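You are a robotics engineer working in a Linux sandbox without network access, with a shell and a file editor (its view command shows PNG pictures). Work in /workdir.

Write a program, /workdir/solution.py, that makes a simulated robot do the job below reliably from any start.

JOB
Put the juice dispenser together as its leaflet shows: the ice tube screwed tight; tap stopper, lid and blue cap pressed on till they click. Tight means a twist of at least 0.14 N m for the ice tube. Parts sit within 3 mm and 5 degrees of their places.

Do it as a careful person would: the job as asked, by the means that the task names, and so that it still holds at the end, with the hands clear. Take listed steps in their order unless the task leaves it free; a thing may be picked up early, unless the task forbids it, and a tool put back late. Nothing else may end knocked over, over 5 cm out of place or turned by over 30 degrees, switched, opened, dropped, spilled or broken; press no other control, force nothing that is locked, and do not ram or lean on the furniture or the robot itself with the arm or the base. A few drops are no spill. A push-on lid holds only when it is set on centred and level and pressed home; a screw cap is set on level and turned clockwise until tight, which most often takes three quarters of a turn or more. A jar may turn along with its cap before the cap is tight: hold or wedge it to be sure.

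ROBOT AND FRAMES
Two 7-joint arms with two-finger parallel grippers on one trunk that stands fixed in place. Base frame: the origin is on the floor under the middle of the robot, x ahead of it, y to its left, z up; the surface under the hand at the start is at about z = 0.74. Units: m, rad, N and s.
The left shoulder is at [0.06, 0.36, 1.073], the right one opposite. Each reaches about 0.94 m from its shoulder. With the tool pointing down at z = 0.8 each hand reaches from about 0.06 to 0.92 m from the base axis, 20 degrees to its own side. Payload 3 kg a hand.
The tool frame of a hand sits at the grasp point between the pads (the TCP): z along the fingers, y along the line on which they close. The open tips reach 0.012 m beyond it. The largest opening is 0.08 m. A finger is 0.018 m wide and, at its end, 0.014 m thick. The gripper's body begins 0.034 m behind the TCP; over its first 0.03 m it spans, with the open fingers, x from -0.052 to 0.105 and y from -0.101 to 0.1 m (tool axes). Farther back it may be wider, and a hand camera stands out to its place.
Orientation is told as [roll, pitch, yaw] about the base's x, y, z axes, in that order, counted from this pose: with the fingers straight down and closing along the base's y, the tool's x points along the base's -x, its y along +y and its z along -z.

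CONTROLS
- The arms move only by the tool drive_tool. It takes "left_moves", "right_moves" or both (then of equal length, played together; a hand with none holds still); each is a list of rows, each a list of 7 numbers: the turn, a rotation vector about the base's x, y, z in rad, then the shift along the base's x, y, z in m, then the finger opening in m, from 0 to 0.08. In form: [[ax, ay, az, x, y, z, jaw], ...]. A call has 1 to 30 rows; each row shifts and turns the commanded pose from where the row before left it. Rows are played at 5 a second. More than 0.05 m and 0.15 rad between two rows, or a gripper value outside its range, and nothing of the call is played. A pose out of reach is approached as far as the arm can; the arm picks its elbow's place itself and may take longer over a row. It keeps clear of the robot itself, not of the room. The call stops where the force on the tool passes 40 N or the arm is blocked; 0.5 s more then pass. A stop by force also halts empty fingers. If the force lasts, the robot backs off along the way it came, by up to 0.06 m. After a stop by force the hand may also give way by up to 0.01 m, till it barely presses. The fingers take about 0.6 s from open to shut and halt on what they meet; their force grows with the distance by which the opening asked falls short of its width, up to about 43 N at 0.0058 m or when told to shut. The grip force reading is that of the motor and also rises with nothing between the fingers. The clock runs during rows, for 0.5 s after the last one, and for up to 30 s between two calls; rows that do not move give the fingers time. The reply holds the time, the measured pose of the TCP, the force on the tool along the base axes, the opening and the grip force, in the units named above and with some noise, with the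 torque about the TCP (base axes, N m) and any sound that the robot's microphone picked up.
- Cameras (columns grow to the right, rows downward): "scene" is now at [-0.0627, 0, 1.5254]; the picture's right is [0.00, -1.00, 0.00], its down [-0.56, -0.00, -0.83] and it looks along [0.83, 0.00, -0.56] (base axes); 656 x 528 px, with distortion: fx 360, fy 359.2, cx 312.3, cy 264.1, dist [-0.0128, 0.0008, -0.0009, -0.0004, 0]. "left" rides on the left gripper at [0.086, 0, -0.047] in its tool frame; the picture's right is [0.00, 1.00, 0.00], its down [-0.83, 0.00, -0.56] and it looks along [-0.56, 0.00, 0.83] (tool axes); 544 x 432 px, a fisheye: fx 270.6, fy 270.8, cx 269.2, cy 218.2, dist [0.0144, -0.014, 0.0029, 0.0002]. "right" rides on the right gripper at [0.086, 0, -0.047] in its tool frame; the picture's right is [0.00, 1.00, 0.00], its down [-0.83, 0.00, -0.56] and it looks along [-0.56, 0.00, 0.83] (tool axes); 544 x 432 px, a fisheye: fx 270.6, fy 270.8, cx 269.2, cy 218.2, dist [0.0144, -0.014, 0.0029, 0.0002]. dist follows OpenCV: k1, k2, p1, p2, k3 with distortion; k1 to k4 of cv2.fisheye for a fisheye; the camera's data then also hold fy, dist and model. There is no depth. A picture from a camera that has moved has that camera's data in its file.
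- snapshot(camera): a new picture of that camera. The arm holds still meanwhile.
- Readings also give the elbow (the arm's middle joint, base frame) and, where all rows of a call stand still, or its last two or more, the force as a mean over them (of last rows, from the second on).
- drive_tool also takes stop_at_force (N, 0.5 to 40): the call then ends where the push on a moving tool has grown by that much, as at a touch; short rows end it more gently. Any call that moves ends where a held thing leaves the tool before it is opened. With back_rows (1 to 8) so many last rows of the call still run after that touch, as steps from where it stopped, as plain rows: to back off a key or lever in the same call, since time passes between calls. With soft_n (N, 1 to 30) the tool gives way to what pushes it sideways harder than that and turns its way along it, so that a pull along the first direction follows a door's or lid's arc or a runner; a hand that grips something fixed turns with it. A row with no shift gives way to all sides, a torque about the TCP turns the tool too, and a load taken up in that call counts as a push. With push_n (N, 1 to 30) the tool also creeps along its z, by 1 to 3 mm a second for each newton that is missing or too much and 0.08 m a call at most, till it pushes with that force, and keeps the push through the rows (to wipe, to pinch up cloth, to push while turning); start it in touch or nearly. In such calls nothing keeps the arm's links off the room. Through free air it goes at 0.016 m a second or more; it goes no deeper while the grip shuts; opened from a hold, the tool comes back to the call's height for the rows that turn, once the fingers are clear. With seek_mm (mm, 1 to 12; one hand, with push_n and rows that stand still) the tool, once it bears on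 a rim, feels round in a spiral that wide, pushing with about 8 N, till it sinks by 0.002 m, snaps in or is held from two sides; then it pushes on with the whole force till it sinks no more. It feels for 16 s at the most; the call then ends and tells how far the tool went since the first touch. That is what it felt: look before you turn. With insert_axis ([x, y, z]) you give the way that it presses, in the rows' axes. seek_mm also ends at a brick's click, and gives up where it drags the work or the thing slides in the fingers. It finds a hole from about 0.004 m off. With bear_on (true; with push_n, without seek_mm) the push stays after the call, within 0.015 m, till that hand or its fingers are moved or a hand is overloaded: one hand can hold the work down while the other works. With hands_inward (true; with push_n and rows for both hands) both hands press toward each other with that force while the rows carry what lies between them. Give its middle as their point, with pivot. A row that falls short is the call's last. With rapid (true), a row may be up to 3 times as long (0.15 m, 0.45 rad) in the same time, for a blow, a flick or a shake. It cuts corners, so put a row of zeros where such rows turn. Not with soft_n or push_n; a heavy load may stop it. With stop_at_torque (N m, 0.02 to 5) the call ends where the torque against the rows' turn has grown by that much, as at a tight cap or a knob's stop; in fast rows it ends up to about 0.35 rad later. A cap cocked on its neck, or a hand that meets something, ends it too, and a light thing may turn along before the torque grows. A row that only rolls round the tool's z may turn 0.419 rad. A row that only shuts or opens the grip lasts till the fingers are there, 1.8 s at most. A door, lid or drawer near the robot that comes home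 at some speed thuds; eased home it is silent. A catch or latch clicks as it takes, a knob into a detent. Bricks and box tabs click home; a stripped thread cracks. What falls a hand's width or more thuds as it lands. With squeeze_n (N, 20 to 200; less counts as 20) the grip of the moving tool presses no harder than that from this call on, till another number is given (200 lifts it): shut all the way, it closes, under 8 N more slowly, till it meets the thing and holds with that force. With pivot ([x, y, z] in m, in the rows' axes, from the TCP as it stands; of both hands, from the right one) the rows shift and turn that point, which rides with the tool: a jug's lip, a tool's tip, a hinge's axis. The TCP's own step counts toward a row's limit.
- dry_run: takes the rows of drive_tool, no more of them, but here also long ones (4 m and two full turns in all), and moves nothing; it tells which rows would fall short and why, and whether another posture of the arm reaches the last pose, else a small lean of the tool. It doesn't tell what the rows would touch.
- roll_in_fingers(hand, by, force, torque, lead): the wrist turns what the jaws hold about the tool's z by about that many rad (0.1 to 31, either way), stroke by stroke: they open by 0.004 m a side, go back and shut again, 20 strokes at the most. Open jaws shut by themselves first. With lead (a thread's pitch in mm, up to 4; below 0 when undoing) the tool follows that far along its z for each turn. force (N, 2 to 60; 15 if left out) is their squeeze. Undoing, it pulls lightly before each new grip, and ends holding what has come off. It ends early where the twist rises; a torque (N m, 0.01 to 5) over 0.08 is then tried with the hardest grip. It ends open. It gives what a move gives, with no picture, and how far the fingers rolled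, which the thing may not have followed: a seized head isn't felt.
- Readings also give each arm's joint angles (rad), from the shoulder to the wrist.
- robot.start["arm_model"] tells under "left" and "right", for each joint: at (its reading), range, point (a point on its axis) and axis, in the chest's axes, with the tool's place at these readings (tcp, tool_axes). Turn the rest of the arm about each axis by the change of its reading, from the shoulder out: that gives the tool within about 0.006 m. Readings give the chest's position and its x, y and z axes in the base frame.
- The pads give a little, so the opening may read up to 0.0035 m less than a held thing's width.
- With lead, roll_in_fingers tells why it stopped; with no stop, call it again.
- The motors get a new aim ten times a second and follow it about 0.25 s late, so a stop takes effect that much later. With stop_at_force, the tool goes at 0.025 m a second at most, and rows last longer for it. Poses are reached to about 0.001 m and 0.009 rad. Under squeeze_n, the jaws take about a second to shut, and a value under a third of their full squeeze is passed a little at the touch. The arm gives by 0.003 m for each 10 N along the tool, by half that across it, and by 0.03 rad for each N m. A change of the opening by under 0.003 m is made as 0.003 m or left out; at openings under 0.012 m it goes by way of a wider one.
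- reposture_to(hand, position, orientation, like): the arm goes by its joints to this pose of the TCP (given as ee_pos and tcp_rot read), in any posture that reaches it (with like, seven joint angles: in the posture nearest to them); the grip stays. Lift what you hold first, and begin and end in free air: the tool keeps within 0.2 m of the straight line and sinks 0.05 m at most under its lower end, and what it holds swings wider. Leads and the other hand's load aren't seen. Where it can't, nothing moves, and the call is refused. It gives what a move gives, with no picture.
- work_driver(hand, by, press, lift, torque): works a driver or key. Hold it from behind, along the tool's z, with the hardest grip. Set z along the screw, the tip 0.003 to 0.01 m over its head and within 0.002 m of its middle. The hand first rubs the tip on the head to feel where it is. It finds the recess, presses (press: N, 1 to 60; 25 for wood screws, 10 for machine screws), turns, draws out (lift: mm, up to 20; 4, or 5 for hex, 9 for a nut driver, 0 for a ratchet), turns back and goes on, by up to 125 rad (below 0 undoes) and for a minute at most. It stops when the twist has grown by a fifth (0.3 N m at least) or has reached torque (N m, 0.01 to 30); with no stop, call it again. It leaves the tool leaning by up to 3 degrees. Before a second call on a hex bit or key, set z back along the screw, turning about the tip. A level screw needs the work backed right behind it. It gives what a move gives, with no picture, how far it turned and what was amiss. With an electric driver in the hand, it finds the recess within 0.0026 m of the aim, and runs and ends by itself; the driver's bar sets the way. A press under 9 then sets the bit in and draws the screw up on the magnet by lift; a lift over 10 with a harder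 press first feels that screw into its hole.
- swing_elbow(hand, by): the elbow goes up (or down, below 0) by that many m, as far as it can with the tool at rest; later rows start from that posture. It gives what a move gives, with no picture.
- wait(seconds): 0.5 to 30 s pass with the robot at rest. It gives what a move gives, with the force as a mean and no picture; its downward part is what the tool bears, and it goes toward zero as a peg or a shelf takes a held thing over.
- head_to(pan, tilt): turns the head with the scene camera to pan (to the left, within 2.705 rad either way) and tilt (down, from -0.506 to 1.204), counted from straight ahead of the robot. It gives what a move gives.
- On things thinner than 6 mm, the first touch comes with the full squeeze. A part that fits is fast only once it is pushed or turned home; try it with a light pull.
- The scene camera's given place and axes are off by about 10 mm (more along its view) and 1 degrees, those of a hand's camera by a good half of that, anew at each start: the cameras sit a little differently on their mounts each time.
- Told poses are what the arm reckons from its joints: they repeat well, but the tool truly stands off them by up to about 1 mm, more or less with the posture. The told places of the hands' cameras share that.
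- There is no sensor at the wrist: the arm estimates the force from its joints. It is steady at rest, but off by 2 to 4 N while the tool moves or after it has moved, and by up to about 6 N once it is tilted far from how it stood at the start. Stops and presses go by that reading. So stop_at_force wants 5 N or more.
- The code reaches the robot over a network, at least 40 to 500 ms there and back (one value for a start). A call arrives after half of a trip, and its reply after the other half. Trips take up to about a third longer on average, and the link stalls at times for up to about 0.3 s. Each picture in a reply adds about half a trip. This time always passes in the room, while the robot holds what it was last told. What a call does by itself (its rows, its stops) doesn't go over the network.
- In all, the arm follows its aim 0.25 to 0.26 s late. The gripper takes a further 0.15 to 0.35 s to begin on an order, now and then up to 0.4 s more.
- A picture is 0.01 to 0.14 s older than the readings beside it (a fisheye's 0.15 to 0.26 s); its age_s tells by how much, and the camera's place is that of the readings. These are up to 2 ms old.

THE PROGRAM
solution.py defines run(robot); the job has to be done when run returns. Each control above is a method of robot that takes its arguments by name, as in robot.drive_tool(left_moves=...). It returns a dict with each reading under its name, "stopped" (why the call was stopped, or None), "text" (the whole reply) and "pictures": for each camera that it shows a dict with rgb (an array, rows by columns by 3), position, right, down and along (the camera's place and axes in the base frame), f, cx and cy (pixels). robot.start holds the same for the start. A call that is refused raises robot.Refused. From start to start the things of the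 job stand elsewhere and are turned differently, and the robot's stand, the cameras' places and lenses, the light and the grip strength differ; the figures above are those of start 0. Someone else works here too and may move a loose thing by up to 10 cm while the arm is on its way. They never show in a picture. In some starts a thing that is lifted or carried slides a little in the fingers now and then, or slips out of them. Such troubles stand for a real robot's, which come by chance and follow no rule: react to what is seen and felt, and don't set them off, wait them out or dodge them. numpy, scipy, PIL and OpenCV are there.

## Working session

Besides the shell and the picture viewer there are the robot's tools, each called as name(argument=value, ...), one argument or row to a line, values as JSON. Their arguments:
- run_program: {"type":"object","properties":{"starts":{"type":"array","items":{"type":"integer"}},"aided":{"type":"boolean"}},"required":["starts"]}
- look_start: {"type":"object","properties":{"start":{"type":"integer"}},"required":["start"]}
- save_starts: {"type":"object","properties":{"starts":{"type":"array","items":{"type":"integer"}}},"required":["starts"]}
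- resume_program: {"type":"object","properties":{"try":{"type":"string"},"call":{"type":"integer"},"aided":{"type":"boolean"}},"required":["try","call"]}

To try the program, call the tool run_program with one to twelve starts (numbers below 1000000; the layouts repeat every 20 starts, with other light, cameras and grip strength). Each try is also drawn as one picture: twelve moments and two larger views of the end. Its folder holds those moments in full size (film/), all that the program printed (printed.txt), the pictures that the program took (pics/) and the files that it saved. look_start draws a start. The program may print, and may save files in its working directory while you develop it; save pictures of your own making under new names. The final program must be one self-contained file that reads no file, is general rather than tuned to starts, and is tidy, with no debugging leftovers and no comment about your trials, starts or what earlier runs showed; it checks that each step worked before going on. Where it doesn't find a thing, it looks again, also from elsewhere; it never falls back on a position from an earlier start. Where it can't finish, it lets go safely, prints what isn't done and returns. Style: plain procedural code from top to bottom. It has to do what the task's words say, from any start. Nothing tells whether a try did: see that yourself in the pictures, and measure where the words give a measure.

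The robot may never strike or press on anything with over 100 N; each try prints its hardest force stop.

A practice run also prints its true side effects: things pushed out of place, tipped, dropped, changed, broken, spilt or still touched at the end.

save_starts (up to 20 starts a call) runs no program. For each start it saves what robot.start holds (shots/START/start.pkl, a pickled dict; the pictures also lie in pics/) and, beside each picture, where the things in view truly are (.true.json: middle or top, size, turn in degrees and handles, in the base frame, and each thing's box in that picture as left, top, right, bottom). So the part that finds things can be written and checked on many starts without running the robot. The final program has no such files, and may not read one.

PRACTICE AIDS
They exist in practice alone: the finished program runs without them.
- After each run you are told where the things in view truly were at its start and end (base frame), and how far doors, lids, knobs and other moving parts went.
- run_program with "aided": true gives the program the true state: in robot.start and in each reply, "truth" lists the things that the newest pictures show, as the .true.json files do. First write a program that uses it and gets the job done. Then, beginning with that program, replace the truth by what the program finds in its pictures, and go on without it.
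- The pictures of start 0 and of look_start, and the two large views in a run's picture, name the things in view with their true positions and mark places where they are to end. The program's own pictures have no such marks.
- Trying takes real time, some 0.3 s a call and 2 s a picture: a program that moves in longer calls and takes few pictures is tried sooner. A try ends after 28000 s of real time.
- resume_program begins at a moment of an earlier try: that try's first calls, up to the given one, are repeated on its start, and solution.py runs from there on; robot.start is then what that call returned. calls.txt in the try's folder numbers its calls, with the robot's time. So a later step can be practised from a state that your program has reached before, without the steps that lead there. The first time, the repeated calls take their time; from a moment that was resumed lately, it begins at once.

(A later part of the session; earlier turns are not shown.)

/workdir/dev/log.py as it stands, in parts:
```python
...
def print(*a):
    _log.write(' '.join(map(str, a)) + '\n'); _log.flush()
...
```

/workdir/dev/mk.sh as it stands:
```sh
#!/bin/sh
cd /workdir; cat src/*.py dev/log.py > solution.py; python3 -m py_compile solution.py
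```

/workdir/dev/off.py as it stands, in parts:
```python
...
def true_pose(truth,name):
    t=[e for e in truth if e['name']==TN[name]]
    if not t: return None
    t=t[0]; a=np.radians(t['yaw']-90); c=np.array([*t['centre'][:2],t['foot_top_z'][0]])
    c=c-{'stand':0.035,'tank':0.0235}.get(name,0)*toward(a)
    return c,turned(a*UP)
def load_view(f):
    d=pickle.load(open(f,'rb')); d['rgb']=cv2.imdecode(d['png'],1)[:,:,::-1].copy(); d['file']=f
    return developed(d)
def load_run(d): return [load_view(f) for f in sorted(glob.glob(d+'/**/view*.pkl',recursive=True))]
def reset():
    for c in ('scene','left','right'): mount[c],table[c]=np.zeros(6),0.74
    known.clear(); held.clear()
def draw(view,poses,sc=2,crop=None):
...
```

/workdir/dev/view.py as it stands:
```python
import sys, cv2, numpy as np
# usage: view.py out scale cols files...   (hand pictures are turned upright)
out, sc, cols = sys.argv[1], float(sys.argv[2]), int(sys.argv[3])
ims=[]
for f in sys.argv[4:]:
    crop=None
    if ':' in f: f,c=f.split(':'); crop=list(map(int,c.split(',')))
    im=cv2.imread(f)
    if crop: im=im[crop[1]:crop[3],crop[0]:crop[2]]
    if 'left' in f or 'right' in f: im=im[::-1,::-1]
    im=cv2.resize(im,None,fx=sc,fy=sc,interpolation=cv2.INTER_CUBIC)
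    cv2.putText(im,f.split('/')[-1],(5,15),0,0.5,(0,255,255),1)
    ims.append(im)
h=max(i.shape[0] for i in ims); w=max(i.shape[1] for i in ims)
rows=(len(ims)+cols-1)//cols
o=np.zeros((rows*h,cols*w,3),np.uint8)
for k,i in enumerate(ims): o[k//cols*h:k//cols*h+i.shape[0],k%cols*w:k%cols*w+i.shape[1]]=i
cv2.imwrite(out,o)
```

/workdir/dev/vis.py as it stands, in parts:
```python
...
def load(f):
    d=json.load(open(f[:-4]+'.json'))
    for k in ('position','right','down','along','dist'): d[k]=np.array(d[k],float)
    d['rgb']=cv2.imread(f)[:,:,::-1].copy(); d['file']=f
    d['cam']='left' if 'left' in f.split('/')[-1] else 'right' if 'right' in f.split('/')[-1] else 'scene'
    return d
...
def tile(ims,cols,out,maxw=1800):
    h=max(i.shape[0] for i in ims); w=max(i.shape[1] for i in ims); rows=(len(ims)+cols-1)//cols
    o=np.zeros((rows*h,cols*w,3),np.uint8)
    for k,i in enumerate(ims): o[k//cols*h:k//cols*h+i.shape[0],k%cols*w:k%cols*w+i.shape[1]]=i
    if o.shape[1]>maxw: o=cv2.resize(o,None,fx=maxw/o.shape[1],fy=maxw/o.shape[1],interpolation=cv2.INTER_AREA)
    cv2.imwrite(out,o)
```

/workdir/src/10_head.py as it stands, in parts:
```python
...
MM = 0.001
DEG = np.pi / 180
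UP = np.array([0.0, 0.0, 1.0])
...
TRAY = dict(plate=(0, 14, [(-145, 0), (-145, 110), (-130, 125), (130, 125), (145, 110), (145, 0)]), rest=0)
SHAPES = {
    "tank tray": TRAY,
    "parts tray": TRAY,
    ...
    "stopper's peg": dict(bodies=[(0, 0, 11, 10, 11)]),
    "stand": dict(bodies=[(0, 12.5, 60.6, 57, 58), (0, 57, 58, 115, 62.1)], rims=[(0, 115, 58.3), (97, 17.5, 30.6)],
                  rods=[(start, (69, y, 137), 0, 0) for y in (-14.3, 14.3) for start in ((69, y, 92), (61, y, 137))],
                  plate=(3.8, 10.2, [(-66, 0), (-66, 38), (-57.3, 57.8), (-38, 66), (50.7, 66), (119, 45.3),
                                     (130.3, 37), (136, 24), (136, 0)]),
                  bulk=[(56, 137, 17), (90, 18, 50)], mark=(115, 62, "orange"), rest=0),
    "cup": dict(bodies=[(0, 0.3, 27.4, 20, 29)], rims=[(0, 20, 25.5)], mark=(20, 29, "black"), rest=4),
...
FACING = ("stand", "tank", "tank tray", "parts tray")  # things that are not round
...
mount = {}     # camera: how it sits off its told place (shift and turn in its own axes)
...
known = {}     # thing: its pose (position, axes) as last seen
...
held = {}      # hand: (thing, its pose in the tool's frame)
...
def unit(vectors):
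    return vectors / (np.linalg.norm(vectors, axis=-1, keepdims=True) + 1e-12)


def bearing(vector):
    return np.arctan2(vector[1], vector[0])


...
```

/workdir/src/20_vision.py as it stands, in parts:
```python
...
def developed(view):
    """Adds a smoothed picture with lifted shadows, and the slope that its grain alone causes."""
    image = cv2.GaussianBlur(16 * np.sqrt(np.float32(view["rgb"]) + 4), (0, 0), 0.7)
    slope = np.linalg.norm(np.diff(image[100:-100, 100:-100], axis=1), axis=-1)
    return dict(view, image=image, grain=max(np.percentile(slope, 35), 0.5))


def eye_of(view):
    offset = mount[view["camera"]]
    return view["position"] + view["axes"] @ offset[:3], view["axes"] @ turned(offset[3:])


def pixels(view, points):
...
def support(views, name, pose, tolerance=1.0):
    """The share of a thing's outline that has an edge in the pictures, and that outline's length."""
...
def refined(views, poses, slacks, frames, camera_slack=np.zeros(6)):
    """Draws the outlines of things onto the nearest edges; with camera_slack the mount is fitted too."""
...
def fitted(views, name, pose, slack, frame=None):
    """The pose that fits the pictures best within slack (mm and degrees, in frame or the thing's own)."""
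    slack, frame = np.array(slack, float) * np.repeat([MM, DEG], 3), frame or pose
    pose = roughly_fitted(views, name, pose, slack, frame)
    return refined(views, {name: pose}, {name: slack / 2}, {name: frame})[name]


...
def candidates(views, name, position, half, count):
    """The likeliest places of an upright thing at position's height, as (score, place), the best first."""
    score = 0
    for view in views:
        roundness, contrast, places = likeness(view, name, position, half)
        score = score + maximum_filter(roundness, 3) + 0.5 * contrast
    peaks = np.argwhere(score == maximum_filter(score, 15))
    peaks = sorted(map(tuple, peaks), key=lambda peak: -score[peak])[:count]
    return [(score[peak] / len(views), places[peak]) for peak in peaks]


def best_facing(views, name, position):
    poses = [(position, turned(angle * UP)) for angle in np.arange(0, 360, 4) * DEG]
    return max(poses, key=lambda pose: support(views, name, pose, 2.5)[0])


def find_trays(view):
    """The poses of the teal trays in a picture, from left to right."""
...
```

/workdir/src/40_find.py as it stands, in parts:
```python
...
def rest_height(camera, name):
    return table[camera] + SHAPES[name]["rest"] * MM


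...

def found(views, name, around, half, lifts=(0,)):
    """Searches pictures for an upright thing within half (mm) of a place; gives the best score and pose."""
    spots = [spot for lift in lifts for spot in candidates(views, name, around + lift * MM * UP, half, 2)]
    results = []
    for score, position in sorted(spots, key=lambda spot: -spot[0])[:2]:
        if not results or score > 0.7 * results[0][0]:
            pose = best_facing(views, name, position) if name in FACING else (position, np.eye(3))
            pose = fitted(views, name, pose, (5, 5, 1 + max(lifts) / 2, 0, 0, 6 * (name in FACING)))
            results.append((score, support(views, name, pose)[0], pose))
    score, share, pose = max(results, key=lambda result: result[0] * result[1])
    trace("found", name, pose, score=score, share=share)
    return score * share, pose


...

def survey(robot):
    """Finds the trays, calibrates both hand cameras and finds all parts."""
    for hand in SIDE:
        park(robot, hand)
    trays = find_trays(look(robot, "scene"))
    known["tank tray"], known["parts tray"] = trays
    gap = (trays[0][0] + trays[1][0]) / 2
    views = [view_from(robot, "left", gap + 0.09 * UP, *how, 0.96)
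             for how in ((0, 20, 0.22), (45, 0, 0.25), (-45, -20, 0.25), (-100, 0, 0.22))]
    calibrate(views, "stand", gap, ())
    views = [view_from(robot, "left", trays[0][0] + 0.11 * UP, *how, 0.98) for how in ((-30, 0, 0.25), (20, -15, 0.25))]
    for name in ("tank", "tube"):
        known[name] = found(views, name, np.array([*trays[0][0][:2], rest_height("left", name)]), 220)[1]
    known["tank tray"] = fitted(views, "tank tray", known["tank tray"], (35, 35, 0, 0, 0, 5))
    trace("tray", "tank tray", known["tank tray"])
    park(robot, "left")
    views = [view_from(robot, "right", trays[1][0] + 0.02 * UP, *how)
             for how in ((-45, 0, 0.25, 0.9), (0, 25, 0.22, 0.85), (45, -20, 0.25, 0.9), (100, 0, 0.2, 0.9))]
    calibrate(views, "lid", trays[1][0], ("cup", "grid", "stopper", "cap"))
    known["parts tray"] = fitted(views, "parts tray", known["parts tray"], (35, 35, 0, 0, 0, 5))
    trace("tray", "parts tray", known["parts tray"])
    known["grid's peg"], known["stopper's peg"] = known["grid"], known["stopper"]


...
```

```bash
cd /workdir; python3 - <<'E'
s=open('src/10_head.py').read()
s=s.replace('''SHAPES = {
''','''COLUMN = dict(bodies=[(0, 12.5, 60.6, 57, 58), (0, 57, 58, 115, 62.1)], rims=[(0, 115, 58.3)],
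              mark=(115, 62, "orange"), rest=0)
SHAPES = {
''')
s=s.replace('''    "stand": dict(bodies=[(0, 12.5, 60.6, 57, 58), (0, 57, 58, 115, 62.1)], rims=[(0, 115, 58.3), (97, 17.5, 30.6)],
''','''    "column": COLUMN,
    "stand": dict(COLUMN, rims=COLUMN["rims"] + [(97, 17.5, 30.6)],
''').replace('''(90, 18, 50)], mark=(115, 62, "orange"), rest=0),''','''(90, 18, 50)]),''')
open('src/10_head.py','w').write(s)
s=open('src/20_vision.py').read()
s=s.replace('''        score = score + maximum_filter(roundness, 3) + 0.5 * contrast
''','''        score = score + cv2.GaussianBlur(maximum_filter(roundness, 3) + 0.5 * contrast, (0, 0), 0.8)
''')
open('src/20_vision.py','w').write(s)
s=open('src/40_find.py').read()
a=s.index('def found('); b=s.index('def survey(')
s=s[:a]+'''def found(views, name, around, half):
    """Searches pictures for an upright thing within half (mm) of a place; gives the best score and pose."""
    results = []
    for score, position in candidates(views, name, around, half, 3):
        if not results or score > 0.7 * results[0][0]:
            pose = best_facing(views, name, position) if name in FACING else (position, np.eye(3))
            pose = fitted(views, name, pose, (5, 5, 1, 0, 0, 6 * (name in FACING)))
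            results.append((score, support(views, name, pose)[0], pose))
    score, share, pose = max(results, key=lambda result: result[0] * result[1])
    trace("found", name, pose, score=score, share=share)
    return score * share, pose


def rough_place(view, name, around):
    """Where a round thing seems to be to a camera that is not yet calibrated."""
    spots = [spot for lift in (-12, 0, 12) for spot in candidates([view], name, around + lift * MM * UP, 130, 1)]
    position = max(spots, key=lambda spot: spot[0])[1]
    ray = unit(position + SHAPES[name]["mark"][0] * MM * UP - eye_of(view)[0])
    frame = position, Rotation.align_vectors([ray], [UP])[0].as_matrix()
    return fitted([view], name, (position, np.eye(3)), (5, 5, 30, 0, 0, 0), frame)[0]


def calibrate(views, anchor, around, names):
    """Works out how a hand's camera sits on its mount, from pictures of the same things taken from all sides."""
    hand = views[0]["camera"]
    mount[hand] = np.zeros(6)
    around = np.array([*around[:2], rest_height(hand, anchor)])
    places = [rough_place(view, anchor, around) for view in views]

    def misfit(guess):
        errors = [(place + view["axes"] @ guess[3:] - guess[:3]) / (2 * MM) for view, place in zip(views, places)]
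        return np.concatenate([*errors, guess[3:] / (20 * MM), [(guess[2] - around[2]) / MM]])

    rough = least_squares(misfit, [*np.median(places, 0), 0, 0, 0], loss="soft_l1", x_scale=MM)
    mount[hand][:3] = rough.x[3:]
    poses = {}
    for name in names:
        score, pose = found(views, name, np.array([*rough.x[:2], rest_height(hand, name)]), 10 if poses == {} else 260)
        if score > 0.3:
            known[name] = poses[name] = pose
    slacks = {name: np.array([5 * MM, 5 * MM, 0.2 * MM, 0, 0, 5 * DEG * (name in FACING)]) for name in poses}
    for _ in range(2):
        poses = refined(views, poses, slacks, poses, np.repeat([10 * MM, DEG], 3))
        known.update(poses)
    trace("mount " + hand, None, None, shift=mount[hand][:3] / MM, turn=mount[hand][3:] / DEG, rough=rough.fun[:-4].std() * 2)
    return names[0] in poses and all(support([view], names[0], poses[names[0]])[0] > 0.65 for view in views)


'''+s[b:]
s=s.replace('calibrate(views, "stand", gap, ())','calibrate(views, "column", gap, ["stand"])').replace('("cup", "grid", "stopper", "cap"))','["lid", "cup", "grid", "stopper", "cap"])')
open('src/40_find.py','w').write(s)
E
cat > dev/t3.py <<'E'
exec(open('dev/off.py').read())
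def trace(tag,n,p,**k):
    if tag.startswith('mount'): print('  ',tag,k)
out={}
for d in sys.argv[1:]:
    V=load_run(d); reset(); T=sum((v['truth'] for v in V),[])
    tr=find_trays(V[0]); gap=(tr[0][0]+tr[1][0])/2
    print('==',d)
    for vs,a,c,o in ((V[1:5],'column',gap,['stand']),(V[7:11],'lid',tr[1][0],('lid','cup','grid','stopper','cap'))):
        t0=time.time(); ok=calibrate(vs,a,c,o); h=vs[0]['camera']
        print('     ',ok,'t %.1f'%(time.time()-t0),' '.join(n+str(((known[n][0]-true_pose(T,n)[0])/MM).round(1)) for n in o),np.array([support([v],o[0],known[o[0]])[0] for v in vs]))
    out[d]=(dict(mount),dict(known))
pickle.dump(out,open('dev/cal.pkl','wb'))
E
python3 dev/t3.py runs/014_start*; dev/mk.sh
```

```text
== runs/014_start0
   mount left {'shift': array([ 0.22,  1.92, -0.67]), 'turn': array([-0.3 ,  0.16,  0.02]), 'rough': np.float64(0.24469498900730877)}
      True t 2.4 stand[ 0.6 -1.1  0.7] [0.89 0.83 0.91 0.85]
   mount right {'shift': array([ 1.75,  0.75, -1.97]), 'turn': array([ 0.26, -0.  , -0.18]), 'rough': np.float64(0.40250337601590197)}
      True t 4.2 lid[-0.3 -0.1  0. ] cup[-0.4  0.1 -0.3] grid[-0.6  0.3 -0.7] stopper[-0.6 -0.  -0.6] cap[-0.4  0.4 -0.1] [0.85 0.86 0.89 0.81]
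== runs/014_start12
   mount left {'shift': array([-3.1 ,  3.48, -9.67]), 'turn': array([-0.17, -0.32, -0.01]), 'rough': np.float64(0.27684579856058467)}
      True t 2.4 stand[ 0.5 -0.5  0.5] [0.85 0.82 0.91 0.86]
   mount right {'shift': array([-1.37,  8.06, 12.98]), 'turn': array([ 0.08,  0.03, -0.07]), 'rough': np.float64(0.42374715956932735)}
      True t 4.2 lid[-1.1  0.3  0.1] cup[-0.5 -0.7  0.3] grid[-0.  -0.2  0.1] stopper[-0.6  0.1  0.1] cap[0.4 0.1 0.3] [0.85 0.87 0.9  0.88]
== runs/014_start17
   mount left {'shift': array([11.54,  1.33, -1.96]), 'turn': array([ 0.54, -0.18, -0.05]), 'rough': np.float64(0.3097907474165072)}
      True t 2.3 stand[-0.   0.5  0.1] [0.83 0.79 0.85 0.84]
   mount right {'shift': array([ 5.54, -2.06, -2.96]), 'turn': array([ 0.23,  0.06, -0.29]), 'rough': np.float64(0.4210017145375861)}
      True t 4.0 lid[ 0.  -0.7  0.2] cup[-0.2 -0.7  0.1] grid[ 0.  -0.4 -0.4] stopper[ 0.2  0.3 -0.3] cap[ 0.1 -0.6 -0.1] [0.86 0.88 0.89 0.85]
== runs/014_start2
   mount left {'shift': array([ 0.41, -3.17, -7.52]), 'turn': array([ 0.71,  0.23, -0.07]), 'rough': np.float64(0.3214117236950802)}
      True t 2.1 stand[ 0.1 -0.3  0.2] [0.87 0.78 0.9  0.84]
   mount right {'shift': array([-1.45,  2.93,  8.35]), 'turn': array([ 0.03,  0.94, -0.3 ]), 'rough': np.float64(0.6609712849551164)}
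      True t 4.1 lid[-0.9  0.8  0.1] cup[-1.2 -0.3  0.2] grid[ 0.2 -0.2  0.1] stopper[-0.2 -0.2  0. ] cap[0.7 0.5 0.5] [0.84 0.85 0.89 0.84]
== runs/014_start5
   mount left {'shift': array([-2.53,  1.75, -0.91]), 'turn': array([ 0.34, -0.34, -0.12]), 'rough': np.float64(0.24772918013171155)}
      True t 2.4 stand[0.3 0.5 0.4] [0.85 0.84 0.88 0.85]
   mount right {'shift': array([-0.17,  2.13,  0.83]), 'turn': array([ 0.  , -0.31, -0.89]), 'rough': np.float64(0.8786694304470892)}
      True t 4.5 lid[-0.7  0.2  0.7] cup[ 0.1 -0.7  0.8] grid[ 0.6 -0.6  0.5] stopper[-0.5 -0.3  0.5] cap[0.1 0.4 0.3] [0.84 0.82 0.86 0.79]
== runs/014_start8
   mount left {'shift': array([ 3.13, -0.95, -2.81]), 'turn': array([-0.09, -0.13, -0.35]), 'rough': np.float64(0.24990116695114334)}
      True t 2.4 stand[0.3 0.1 0.4] [0.84 0.82 0.86 0.86]
   mount right {'shift': array([-2.77,  2.86, -5.4 ]), 'turn': array([-0.28,  0.52,  0.51]), 'rough': np.float64(1.0199613407486192)}
      True t 4.7 lid[-0.   1.7  1. ] cup[-0.3 -0.1  1. ] grid[0.5 0.4 1. ] stopper[0.3 0.9 1. ] cap[1.1 1.5 1. ] [0.82 0.83 0.85 0.79]
```

run_program(
  starts=[1,3],
  aided=true,
)

```text
start 1: the program ran to its end; ended at 198 s after 139 calls; force stops 0; side effects: jd tank is still touched; jd valve is still touched; picture: runs/015_start1/film.png
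truly, at the start (base frame, m): dispenser stand middle [0.493, 0.116, 0.808], turned 63.0 degrees; drip cup middle [0.406, -0.119, 0.754], turned -89.0 degrees; drip grid middle [0.41, -0.214, 0.773], turned -89.0 degrees; dispenser tank middle [0.497, 0.427, 0.811], turned -81.0 degrees; tap stopper middle [0.477, -0.177, 0.759], turned -89.0 degrees; ice tube middle [0.578, 0.318, 0.828], turned -81.0 degrees; dispenser lid middle [0.564, -0.132, 0.759], turned -89.0 degrees; ice tube cap middle [0.529, -0.256, 0.753], turned -89.0 degrees; dispenser leaflet middle [0.783, 0.066, 0.873], turned -89.0 degrees; dispenser parts tray middle [0.498, -0.181, 0.754], turned -89.0 degrees; ripe mango bottle middle [0.585, -0.56, 0.814], turned -40.0 degrees; dispenser tank tray middle [0.482, 0.384, 0.747], turned -81.0 degrees; green mango bottle middle [0.745, -0.56, 0.814], turned 10.0 degrees; green mango bottle middle [0.585, -0.645, 0.814], turned -15.0 degrees
truly, at the end (base frame, m): dispenser stand middle [0.487, 0.1, 0.808], turned -68.0 degrees; drip cup middle [0.431, 0.077, 0.762], turned -42.0 degrees; drip grid middle [0.431, 0.075, 0.771], turned -78.0 degrees; dispenser tank middle [0.499, 0.106, 0.913], turned -69.0 degrees; tap stopper middle [0.437, 0.081, 0.899], turned -81.0 degrees; ice tube middle [0.578, 0.318, 0.828], turned -81.0 degrees; dispenser lid middle [0.564, -0.132, 0.759], turned -89.0 degrees; ice tube cap middle [0.529, -0.256, 0.753], turned -89.0 degrees; dispenser leaflet middle [0.783, 0.066, 0.873], turned -89.0 degrees; dispenser parts tray middle [0.498, -0.181, 0.754], turned -89.0 degrees; dispenser tank tray middle [0.482, 0.384, 0.747], turned -81.0 degrees
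Traceback (most recent call last):
RuntimeError: the stopper did not go into its place

start 3: the program ran to its end; ended at 120 s after 68 calls; force stops 0; side effects: jd drip is still touched; picture: runs/015_start3/film.png
truly, at the start (base frame, m): dispenser stand middle [0.58, 0.116, 0.808], turned -90.0 degrees; drip cup middle [0.447, -0.052, 0.754], turned -85.0 degrees; drip grid middle [0.457, -0.146, 0.773], turned -85.0 degrees; dispenser tank middle [0.552, 0.469, 0.811], turned -88.0 degrees; tap stopper middle [0.522, -0.106, 0.759], turned -85.0 degrees; ice tube middle [0.618, 0.351, 0.828], turned -88.0 degrees; dispenser lid middle [0.606, -0.055, 0.759], turned -85.0 degrees; ice tube cap middle [0.579, -0.181, 0.753], turned -85.0 degrees; dispenser parts tray middle [0.542, -0.109, 0.754], turned -85.0 degrees; dispenser tank tray middle [0.531, 0.428, 0.747], turned -88.0 degrees; dispenser leaflet middle [0.849, 0.141, 0.873], turned -81.0 degrees
truly, at the end (base frame, m): dispenser stand middle [0.573, 0.155, 0.808], turned -70.0 degrees; drip cup middle [0.518, 0.135, 0.767], turned -45.0 degrees; drip grid middle [0.457, -0.146, 0.773], turned -85.0 degrees; dispenser tank middle [0.552, 0.469, 0.811], turned -88.0 degrees; tap stopper middle [0.522, -0.106, 0.759], turned -85.0 degrees; ice tube middle [0.618, 0.351, 0.828], turned -88.0 degrees; dispenser lid middle [0.606, -0.055, 0.759], turned -85.0 degrees; ice tube cap middle [0.579, -0.181, 0.753], turned -85.0 degrees; dispenser parts tray middle [0.542, -0.109, 0.754], turned -85.0 degrees; dispenser tank tray middle [0.531, 0.428, 0.747], turned -88.0 degrees; dispenser leaflet middle [0.849, 0.141, 0.873], turned -81.0 degrees
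Traceback (most recent call last):
RuntimeError: the cup did not go into its place
```

```bash
cd /workdir; cut -c1-210 runs/015_start1/trace.txt | grep -v "^  found" | head -90; echo; cut -c1-210 runs/015_start3/trace.txt | sed -n '/===== cup/,$p' | head -20
```

```text
[view 0 scene t=6 call 5]
[view 1 left t=10 call 8]
[view 2 left t=13 call 11]
[view 3 left t=18 call 14]
[view 4 left t=22 call 17]
  mount left  shift=(-2.8 4.8 23.6) turn=(0.1 -0.0 0.2) rough=0.06
[view 5 left t=29 call 21]
[view 6 left t=33 call 24]
  tray tank tray ERR(-0.7 -0.3 0.0) yaw 180.0 
[view 7 right t=40 call 28]
[view 8 right t=43 call 31]
[view 9 right t=49 call 35]
[view 10 right t=53 call 38]
  mount right  shift=(-0.8 1.3 -2.6) turn=(-0.3 0.3 0.1) rough=0.53
  tray parts tray ERR(-0.8 -0.1 0.0) yaw -179.8 
[view 11 left t=65 call 42]
  is_there stand ERR(-0.4 -0.1 1.2) yaw -0.1 share=0.84 length=1281.72 contrast=1
  turned None  
[view 12 left t=90 call 54]
  is_there stand ERR(0.2 0.5 1.1) yaw 0.1 share=0.84 length=1811.50 contrast=1
===== cup
  grasp  how=(-25.1 33.0) room=9.44 reach=-380.43
[view 13 right t=96 call 58]
  is_there cup ERR(-0.2 0.7 0.7) share=0.89 length=826.81 contrast=1
  shut  opening=57.00 off=(-0.2 -0.6 -0.4)
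[view 14 right t=105 call 65]
  grip cup ERR(-1.6 0.5 0.9) tilt 1.1/0 share=0.89 length=477.29 shift=(0.6 0.2 -0.7) turn=(-1.1 -1.0 -1.4)
  is_there stand ERR(1.2 0.9 0.9) yaw -0.0 share=0.76 length=1011.21 contrast=1
[view 15 right t=108 call 69]
  grip cup ERR(-2.4 -0.8 1.2) tilt 0.3/1 share=0.89 length=468.98 shift=(0.1 -0.4 -0.2) turn=(1.2 -0.3 1.7)
  is_there stand ERR(0.9 0.6 1.4) yaw -0.3 share=0.76 length=904.54 contrast=1
    <call 71 drive_tool t=110.5: stopped in row 6 (right hand): the force on the tool changed by as much as was asked; the commanded pose now lies on the row's line, as far along as the tool got>
  lowered  touched=True proud=(-1.3 -0.6 1.2) force=(-0.4 -0.6 1.1) heard=[]
[view 16 right t=114 call 76]
  is_there cup ERR(-1.9 -0.9 1.8) tilt 0.4/0 share=0.79 length=650.03 contrast=1
  seat  off=(-1.7 -0.6 1.4) turn=(-0.1 0.4 0.0)
===== grid
  grasp  how=(12.8 33.0) room=36.51 reach=-486.53
[view 17 right t=120 call 79]
  is_there grid ERR(-0.1 1.1 1.0) share=0.74 length=597.00 contrast=1.00
  shut  opening=56.30 off=(-0.4 -0.0 -0.1)
[view 18 right t=129 call 86]
  grip grid ERR(6.3 3.6 -0.1) tilt 1.5/0 share=0.64 length=606.33 shift=(-6.4 1.0 4.5) turn=(-0.6 -1.3 -0.5)
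  is_there stand ERR(1.6 1.1 0.9) yaw 0.2 share=0.75 length=1003.57 contrast=1
[view 19 right t=132 call 90]
  grip grid ERR(0.4 -0.3 0.3) tilt 0.4/1 share=0.61 length=602.58 shift=(5.2 -1.0 -3.7) turn=(0.3 -0.1 0.8)
  is_there stand ERR(0.9 1.3 0.8) yaw -0.3 share=0.74 length=764.30 contrast=1
    <call 92 drive_tool t=135.5: stopped in row 7 (right hand): the force on the tool changed by as much as was asked; the commanded pose now lies on the row's line, as far along as the tool got>
  lowered  touched=True proud=(0.4 0.3 1.7) force=(-0.2 -0.8 -0.5) heard=[]
[view 20 right t=139 call 97]
  is_there grid ERR(-0.9 0.6 1.0) tilt 0.5/0 share=0.90 length=384.68 contrast=1.00
  seat  off=(-1.1 -2.0 0.1) turn=(0.3 -0.4 0.0)
===== tank
  grasp  how=(8.7 0.0) room=67.16 reach=-317.69
[view 21 left t=145 call 101]
  is_there tank ERR(0.2 -0.4 1.0) yaw 0.3 share=0.79 length=1976.22 contrast=1
  shut  opening=3.50 off=(-0.7 0.2 -0.6)
[view 22 left t=157 call 110]
  grip tank ERR(-0.4 -0.4 0.7) yaw 0.9 tilt 0.4/1 share=0.62 length=1369.73 shift=(0.1 1.5 0.6) turn=(-0.1 -0.5 0.1)
  is_there stand ERR(0.8 0.2 0.7) yaw 0.2 share=0.61 length=1327.99 contrast=1
[view 23 left t=160 call 114]
  grip tank ERR(-0.2 0.7 1.1) yaw -0.2 tilt 0.6/1 share=0.65 length=1355.66 shift=(0.5 0.1 -1.0) turn=(-0.2 0.3 0.4)
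  is_there stand ERR(0.1 0.5 1.4) yaw 0.2 share=0.69 length=1441.24 contrast=1
    <call 116 drive_tool t=165.4: stopped in row 19 (left hand): the force on the tool changed by as much as was asked; the commanded pose now lies on the row's line, as far along as the tool got>
  lowered  touched=True proud=(0.6 0.3 1.6) force=(-2.4 -0.2 -2.6) heard=[]
[view 24 left t=169 call 120]
  is_there tank ERR(-0.6 0.7 1.2) yaw -2.0 tilt 0.1/0 share=0.75 length=1629.90 contrast=1
  seat  off=(0.2 0.2 0.4) turn=(-0.1 0.0 -2.2)
===== stopper
    <call 122 drive_tool t=176.5: stopped in row 15 (left hand): the force on the tool changed by as much as was asked; the commanded pose now lies on the row's line, as far along as the tool got>
  hold  touched=True off=(-0.0 -0.3 -0.5)
  hold  off=(0.1 -0.4 -0.7) force=(-0.4 0.4 14.1)
  grasp  how=(13.7 25.0) room=9.89 reach=-396.91
[view 25 right t=183 call 126]
  is_there stopper ERR(-0.5 0.5 1.2) share=0.82 length=269.42 contrast=1.00
  shut  opening=26.60 off=(-0.1 -0.4 0.6)
[view 26 right t=193 call 133]
  grip stopper ERR(1.5 1.5 0.9) tilt 3.2/0 share=0.65 length=325.85 shift=(-3.0 0.6 1.7) turn=(-1.2 -2.7 1.6)
  is_there tank ERR(1.0 0.4 -0.3) yaw 0.3 share=0.73 length=524.60 contrast=1
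[view 27 right t=196 call 137]
  grip stopper ERR(-5.1 -1.0 2.7) tilt 0.9/3 share=0.70 length=335.94 shift=(6.6 0.3 -5.2) turn=(1.1 0.8 0.5)
  is_there tank ERR(1.6 0.8 -1.1) yaw 0.3 share=0.69 length=427.03 contrast=1
    <call 139 drive_tool t=198.2: stopped in row 3 (right hand): the force on the tool changed by as much as was asked; the commanded pose now lies on the row's line, as far along as the tool got>
  lowered  touched=True proud=(-0.4 0.4 19.3) force=(-1.1 -0.2 0.8) heard=[]
Traceback (most recent call last):
  File "solution.py", line 983, in run
    _run(W())
    ~~~~^^^^^
  File "solution.py", line 915, in run
    set_in(robot, name)

===== cup
  grasp  how=(-21.5 33.0) room=9.43 reach=-315.75
[view 13 right t=100 call 55]
  is_there cup ERR(-0.0 -0.5 0.1) share=0.89 length=799.68 contrast=1
  shut  opening=57.00 off=(0.2 0.4 0.5)
[view 14 right t=111 call 62]
  grip cup ERR(-1.4 -0.2 0.3) tilt 1.0/1 share=0.90 length=457.12 shift=(-0.1 0.1 -0.3) turn=(-0.3 -1.1 -0.4)
  is_there stand ERR(2.0 0.7 0.7) yaw 0.4 share=0.72 length=988.64 contrast=1
[view 15 right t=116 call 66]
  grip cup ERR(-1.1 -0.5 0.2) tilt 0.2/1 share=0.89 length=457.46 shift=(0.4 -0.1 -0.2) turn=(0.1 0.0 0.3)
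  is_there stand ERR(1.8 0.4 0.8) yaw 0.7 share=0.73 length=837.45 contrast=1
    <call 68 drive_tool t=119.6: stopped in row 4 (right hand): the force on the tool changed by as much as was asked; the commanded pose now lies on the row's line, as far along as the tool got>
  lowered  touched=True proud=(-0.5 -0.1 5.8) force=(-0.2 -1.7 -0.7) heard=[]
Traceback (most recent call last):
  File "solution.py", line 983, in run
    _run(W())
    ~~~~^^^^^
  File "solution.py", line 915, in run
    set_in(robot, name)
    ~~~~~~^^^^^^^^^^^^^
```

```bash
cd /workdir; cat > dev/ov.py <<'E'
# usage: ov.py out cols scale  run:view:name[,name][:t]   (t: draw at the true pose)
exec(open('dev/off.py').read())
out,cols,sc=sys.argv[1],int(sys.argv[2]),float(sys.argv[3]); ims=[]
for a in sys.argv[4:]:
    r,k,names,*o=a.split(':'); v=load_view(f'runs/{r}/view{int(k):03d}.pkl')
    reset(); mount.update(v['mount']); known.update(v['known']); held.update(v['held'])
    poses={}
    for n in filter(None,names.split(',')):
        p=known.get(n)
        if o and o[0]=='t': p=true_pose(v['truth'],n)
        elif o and o[0]=='f': p=fitted([v],n,p,(5,2,6,2,5,2),v['tool']) if v['camera'] in held and held[v['camera']][0]==n else fitted([v],n,p,(7,7,1,0,0,4))
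        poses[n]=known[n]=p
    im=draw(v,poses,sc,int(14*sc)); cv2.putText(im,a.split('_')[-1],(3,12),0,0.45,(0,255,255),1); ims.append(im)
tile(ims,cols,out,1700)
E
python3 dev/ov.py dev/a.png 3 2.6 015_start1:14:cup:t 015_start1:18:grid:t 015_start1:17:grid:t 015_start1:26:stopper:t 015_start1:25:stopper:t 015_start1:27:tank:t;  python3 dev/ov.py dev/b.png 3 2.2 015_start3:14:stand:t 015_start3:15:stand:t 015_start1:16:stand,cup:t
```

```text
(no output)
```

View /workdir/dev/a.png

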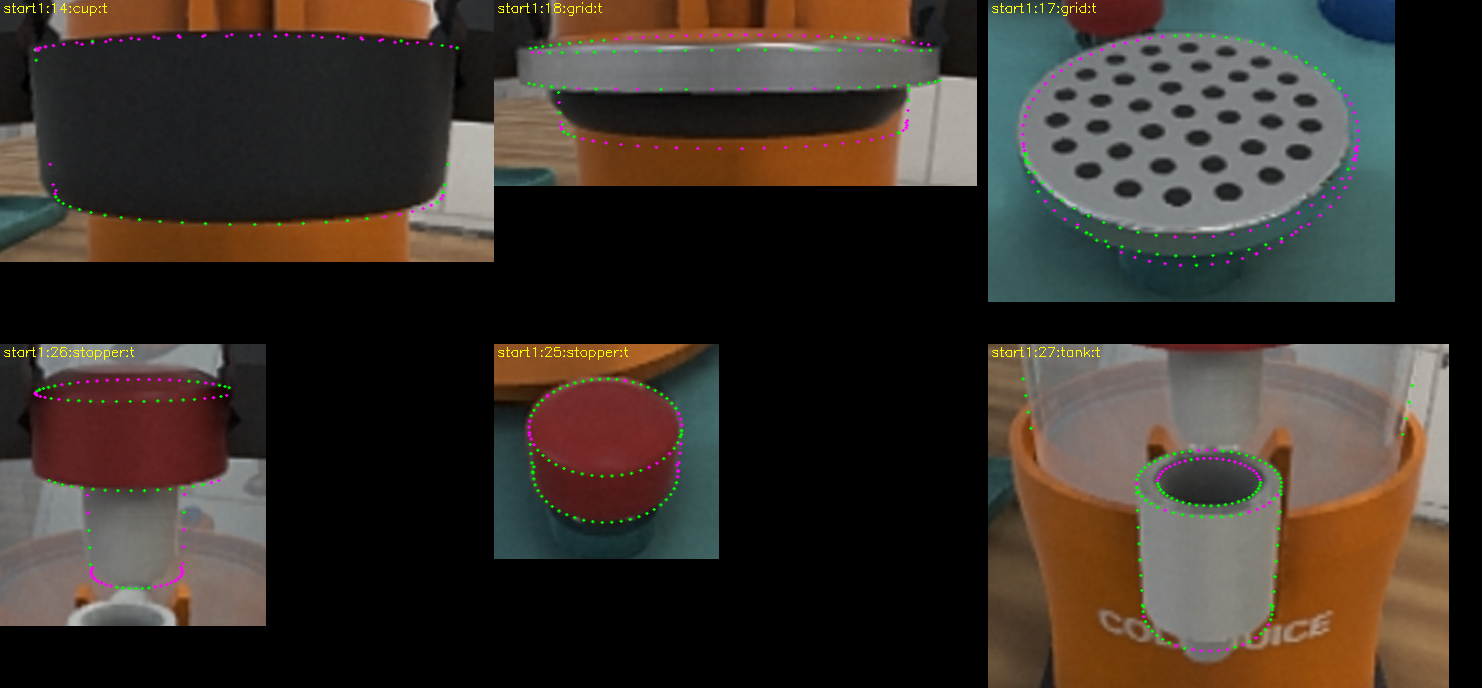

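View /workdir/dev/b.png

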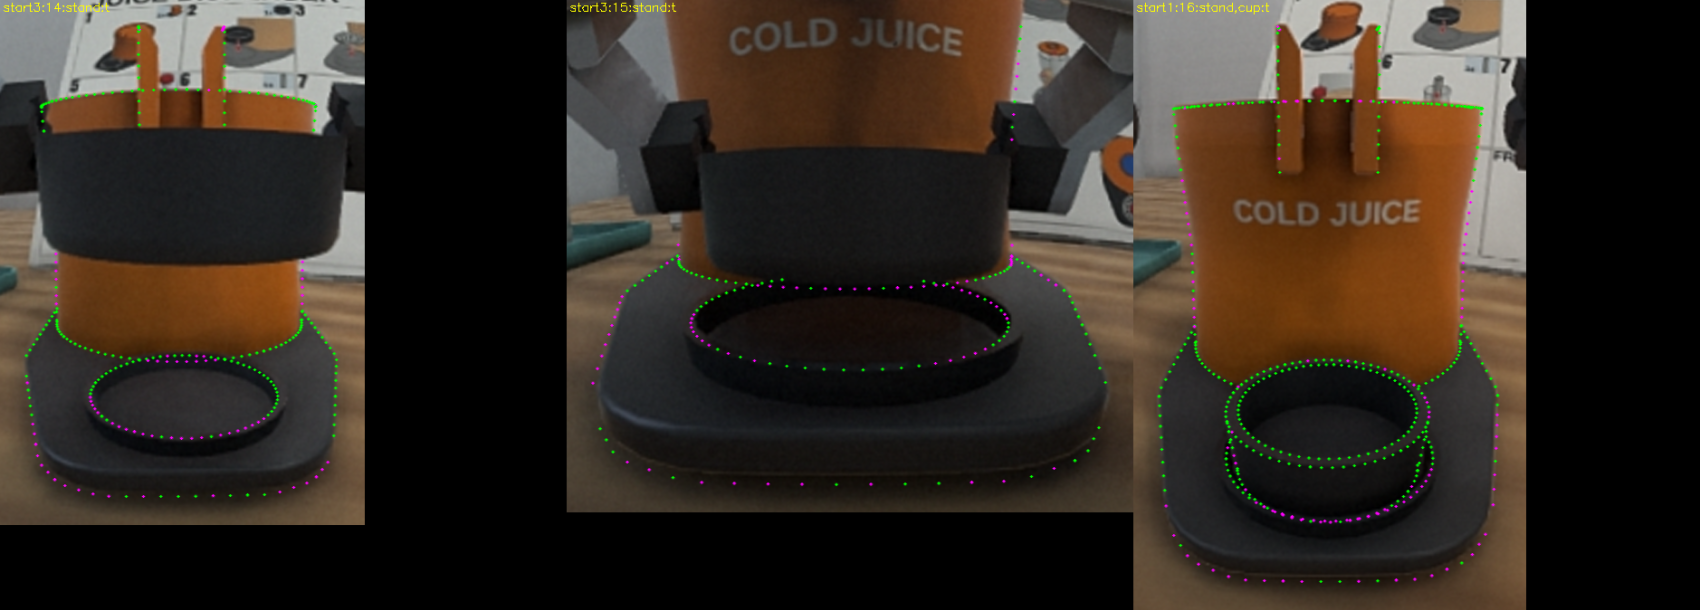

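```bash
cd /workdir; cat > dev/side.py <<'E'
# silhouette map: pixel for (signed r, z) = the tangent point of a cylinder of radius r at height z
exec(open('dev/off.py').read())
import vis
def side(v,pose,R,z0,z1,sc):
    eye=(eye_of(v)[0]-pose[0])@pose[1]; d=np.hypot(*eye[:2]); a=bearing(eye)
    r=np.arange(-R,R,1/sc)*MM; z=np.arange(z1,z0,-1/sc)*MM; r,z=np.meshgrid(r,z)
    ang=a+np.sign(r)*np.arccos(abs(r)/d)
    X=np.dstack([abs(r)*np.cos(ang),abs(r)*np.sin(ang),z])@pose[1].T+pose[0]
    im=cv2.remap(v['rgb'][:,:,::-1].copy(),np.float32(pixels(v,X)),None,cv2.INTER_CUBIC); im=np.uint8(255*(im/255.)**0.6)
    for x in range(-(R//5)*5,R,5):
        for y in range(-(-z0//5)*5,z1,5): cv2.circle(im,(int(round((x+R)*sc)),int(round((z1-y)*sc))),2 if x==0 or y==0 else 1,(0,255,0),-1)
    return im
def old(f,m):
    p=vis.load(f); ax=Rotation.from_matrix(np.column_stack([p['right'],p['down'],p['along']])).as_matrix()
    return developed(dict(p,camera=p['cam'],axes=ax))
ims=[]
for r,k,n,R,z0,z1,sc in (('015_start3',14,'cup',33,-6,26,10),('015_start1',18,'grid',33,-8,18,10),('015_start1',26,'stopper',18,-4,35,10),('015_start1',16,'stand',70,0,140,4)):
    v=load_view(f'runs/{r}/view{k:03d}.pkl'); reset(); mount.update(v['mount'])
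    p=true_pose(v['truth'],n)
    ims.append(side(v,p,R,z0,z1,sc))
tile([ims[0],ims[1],ims[2],ims[3]],2,'dev/a.png')
E
python3 dev/side.py; python3 dev/view.py dev/b.png 3 3 runs/009_start1/pics/114_right.png:205,240,335,365 runs/010_start1/pics/212_right.png:180,230,360,380 runs/009_start1/pics/153_left.png:210,110,330,200
```

```text
(no output)
```

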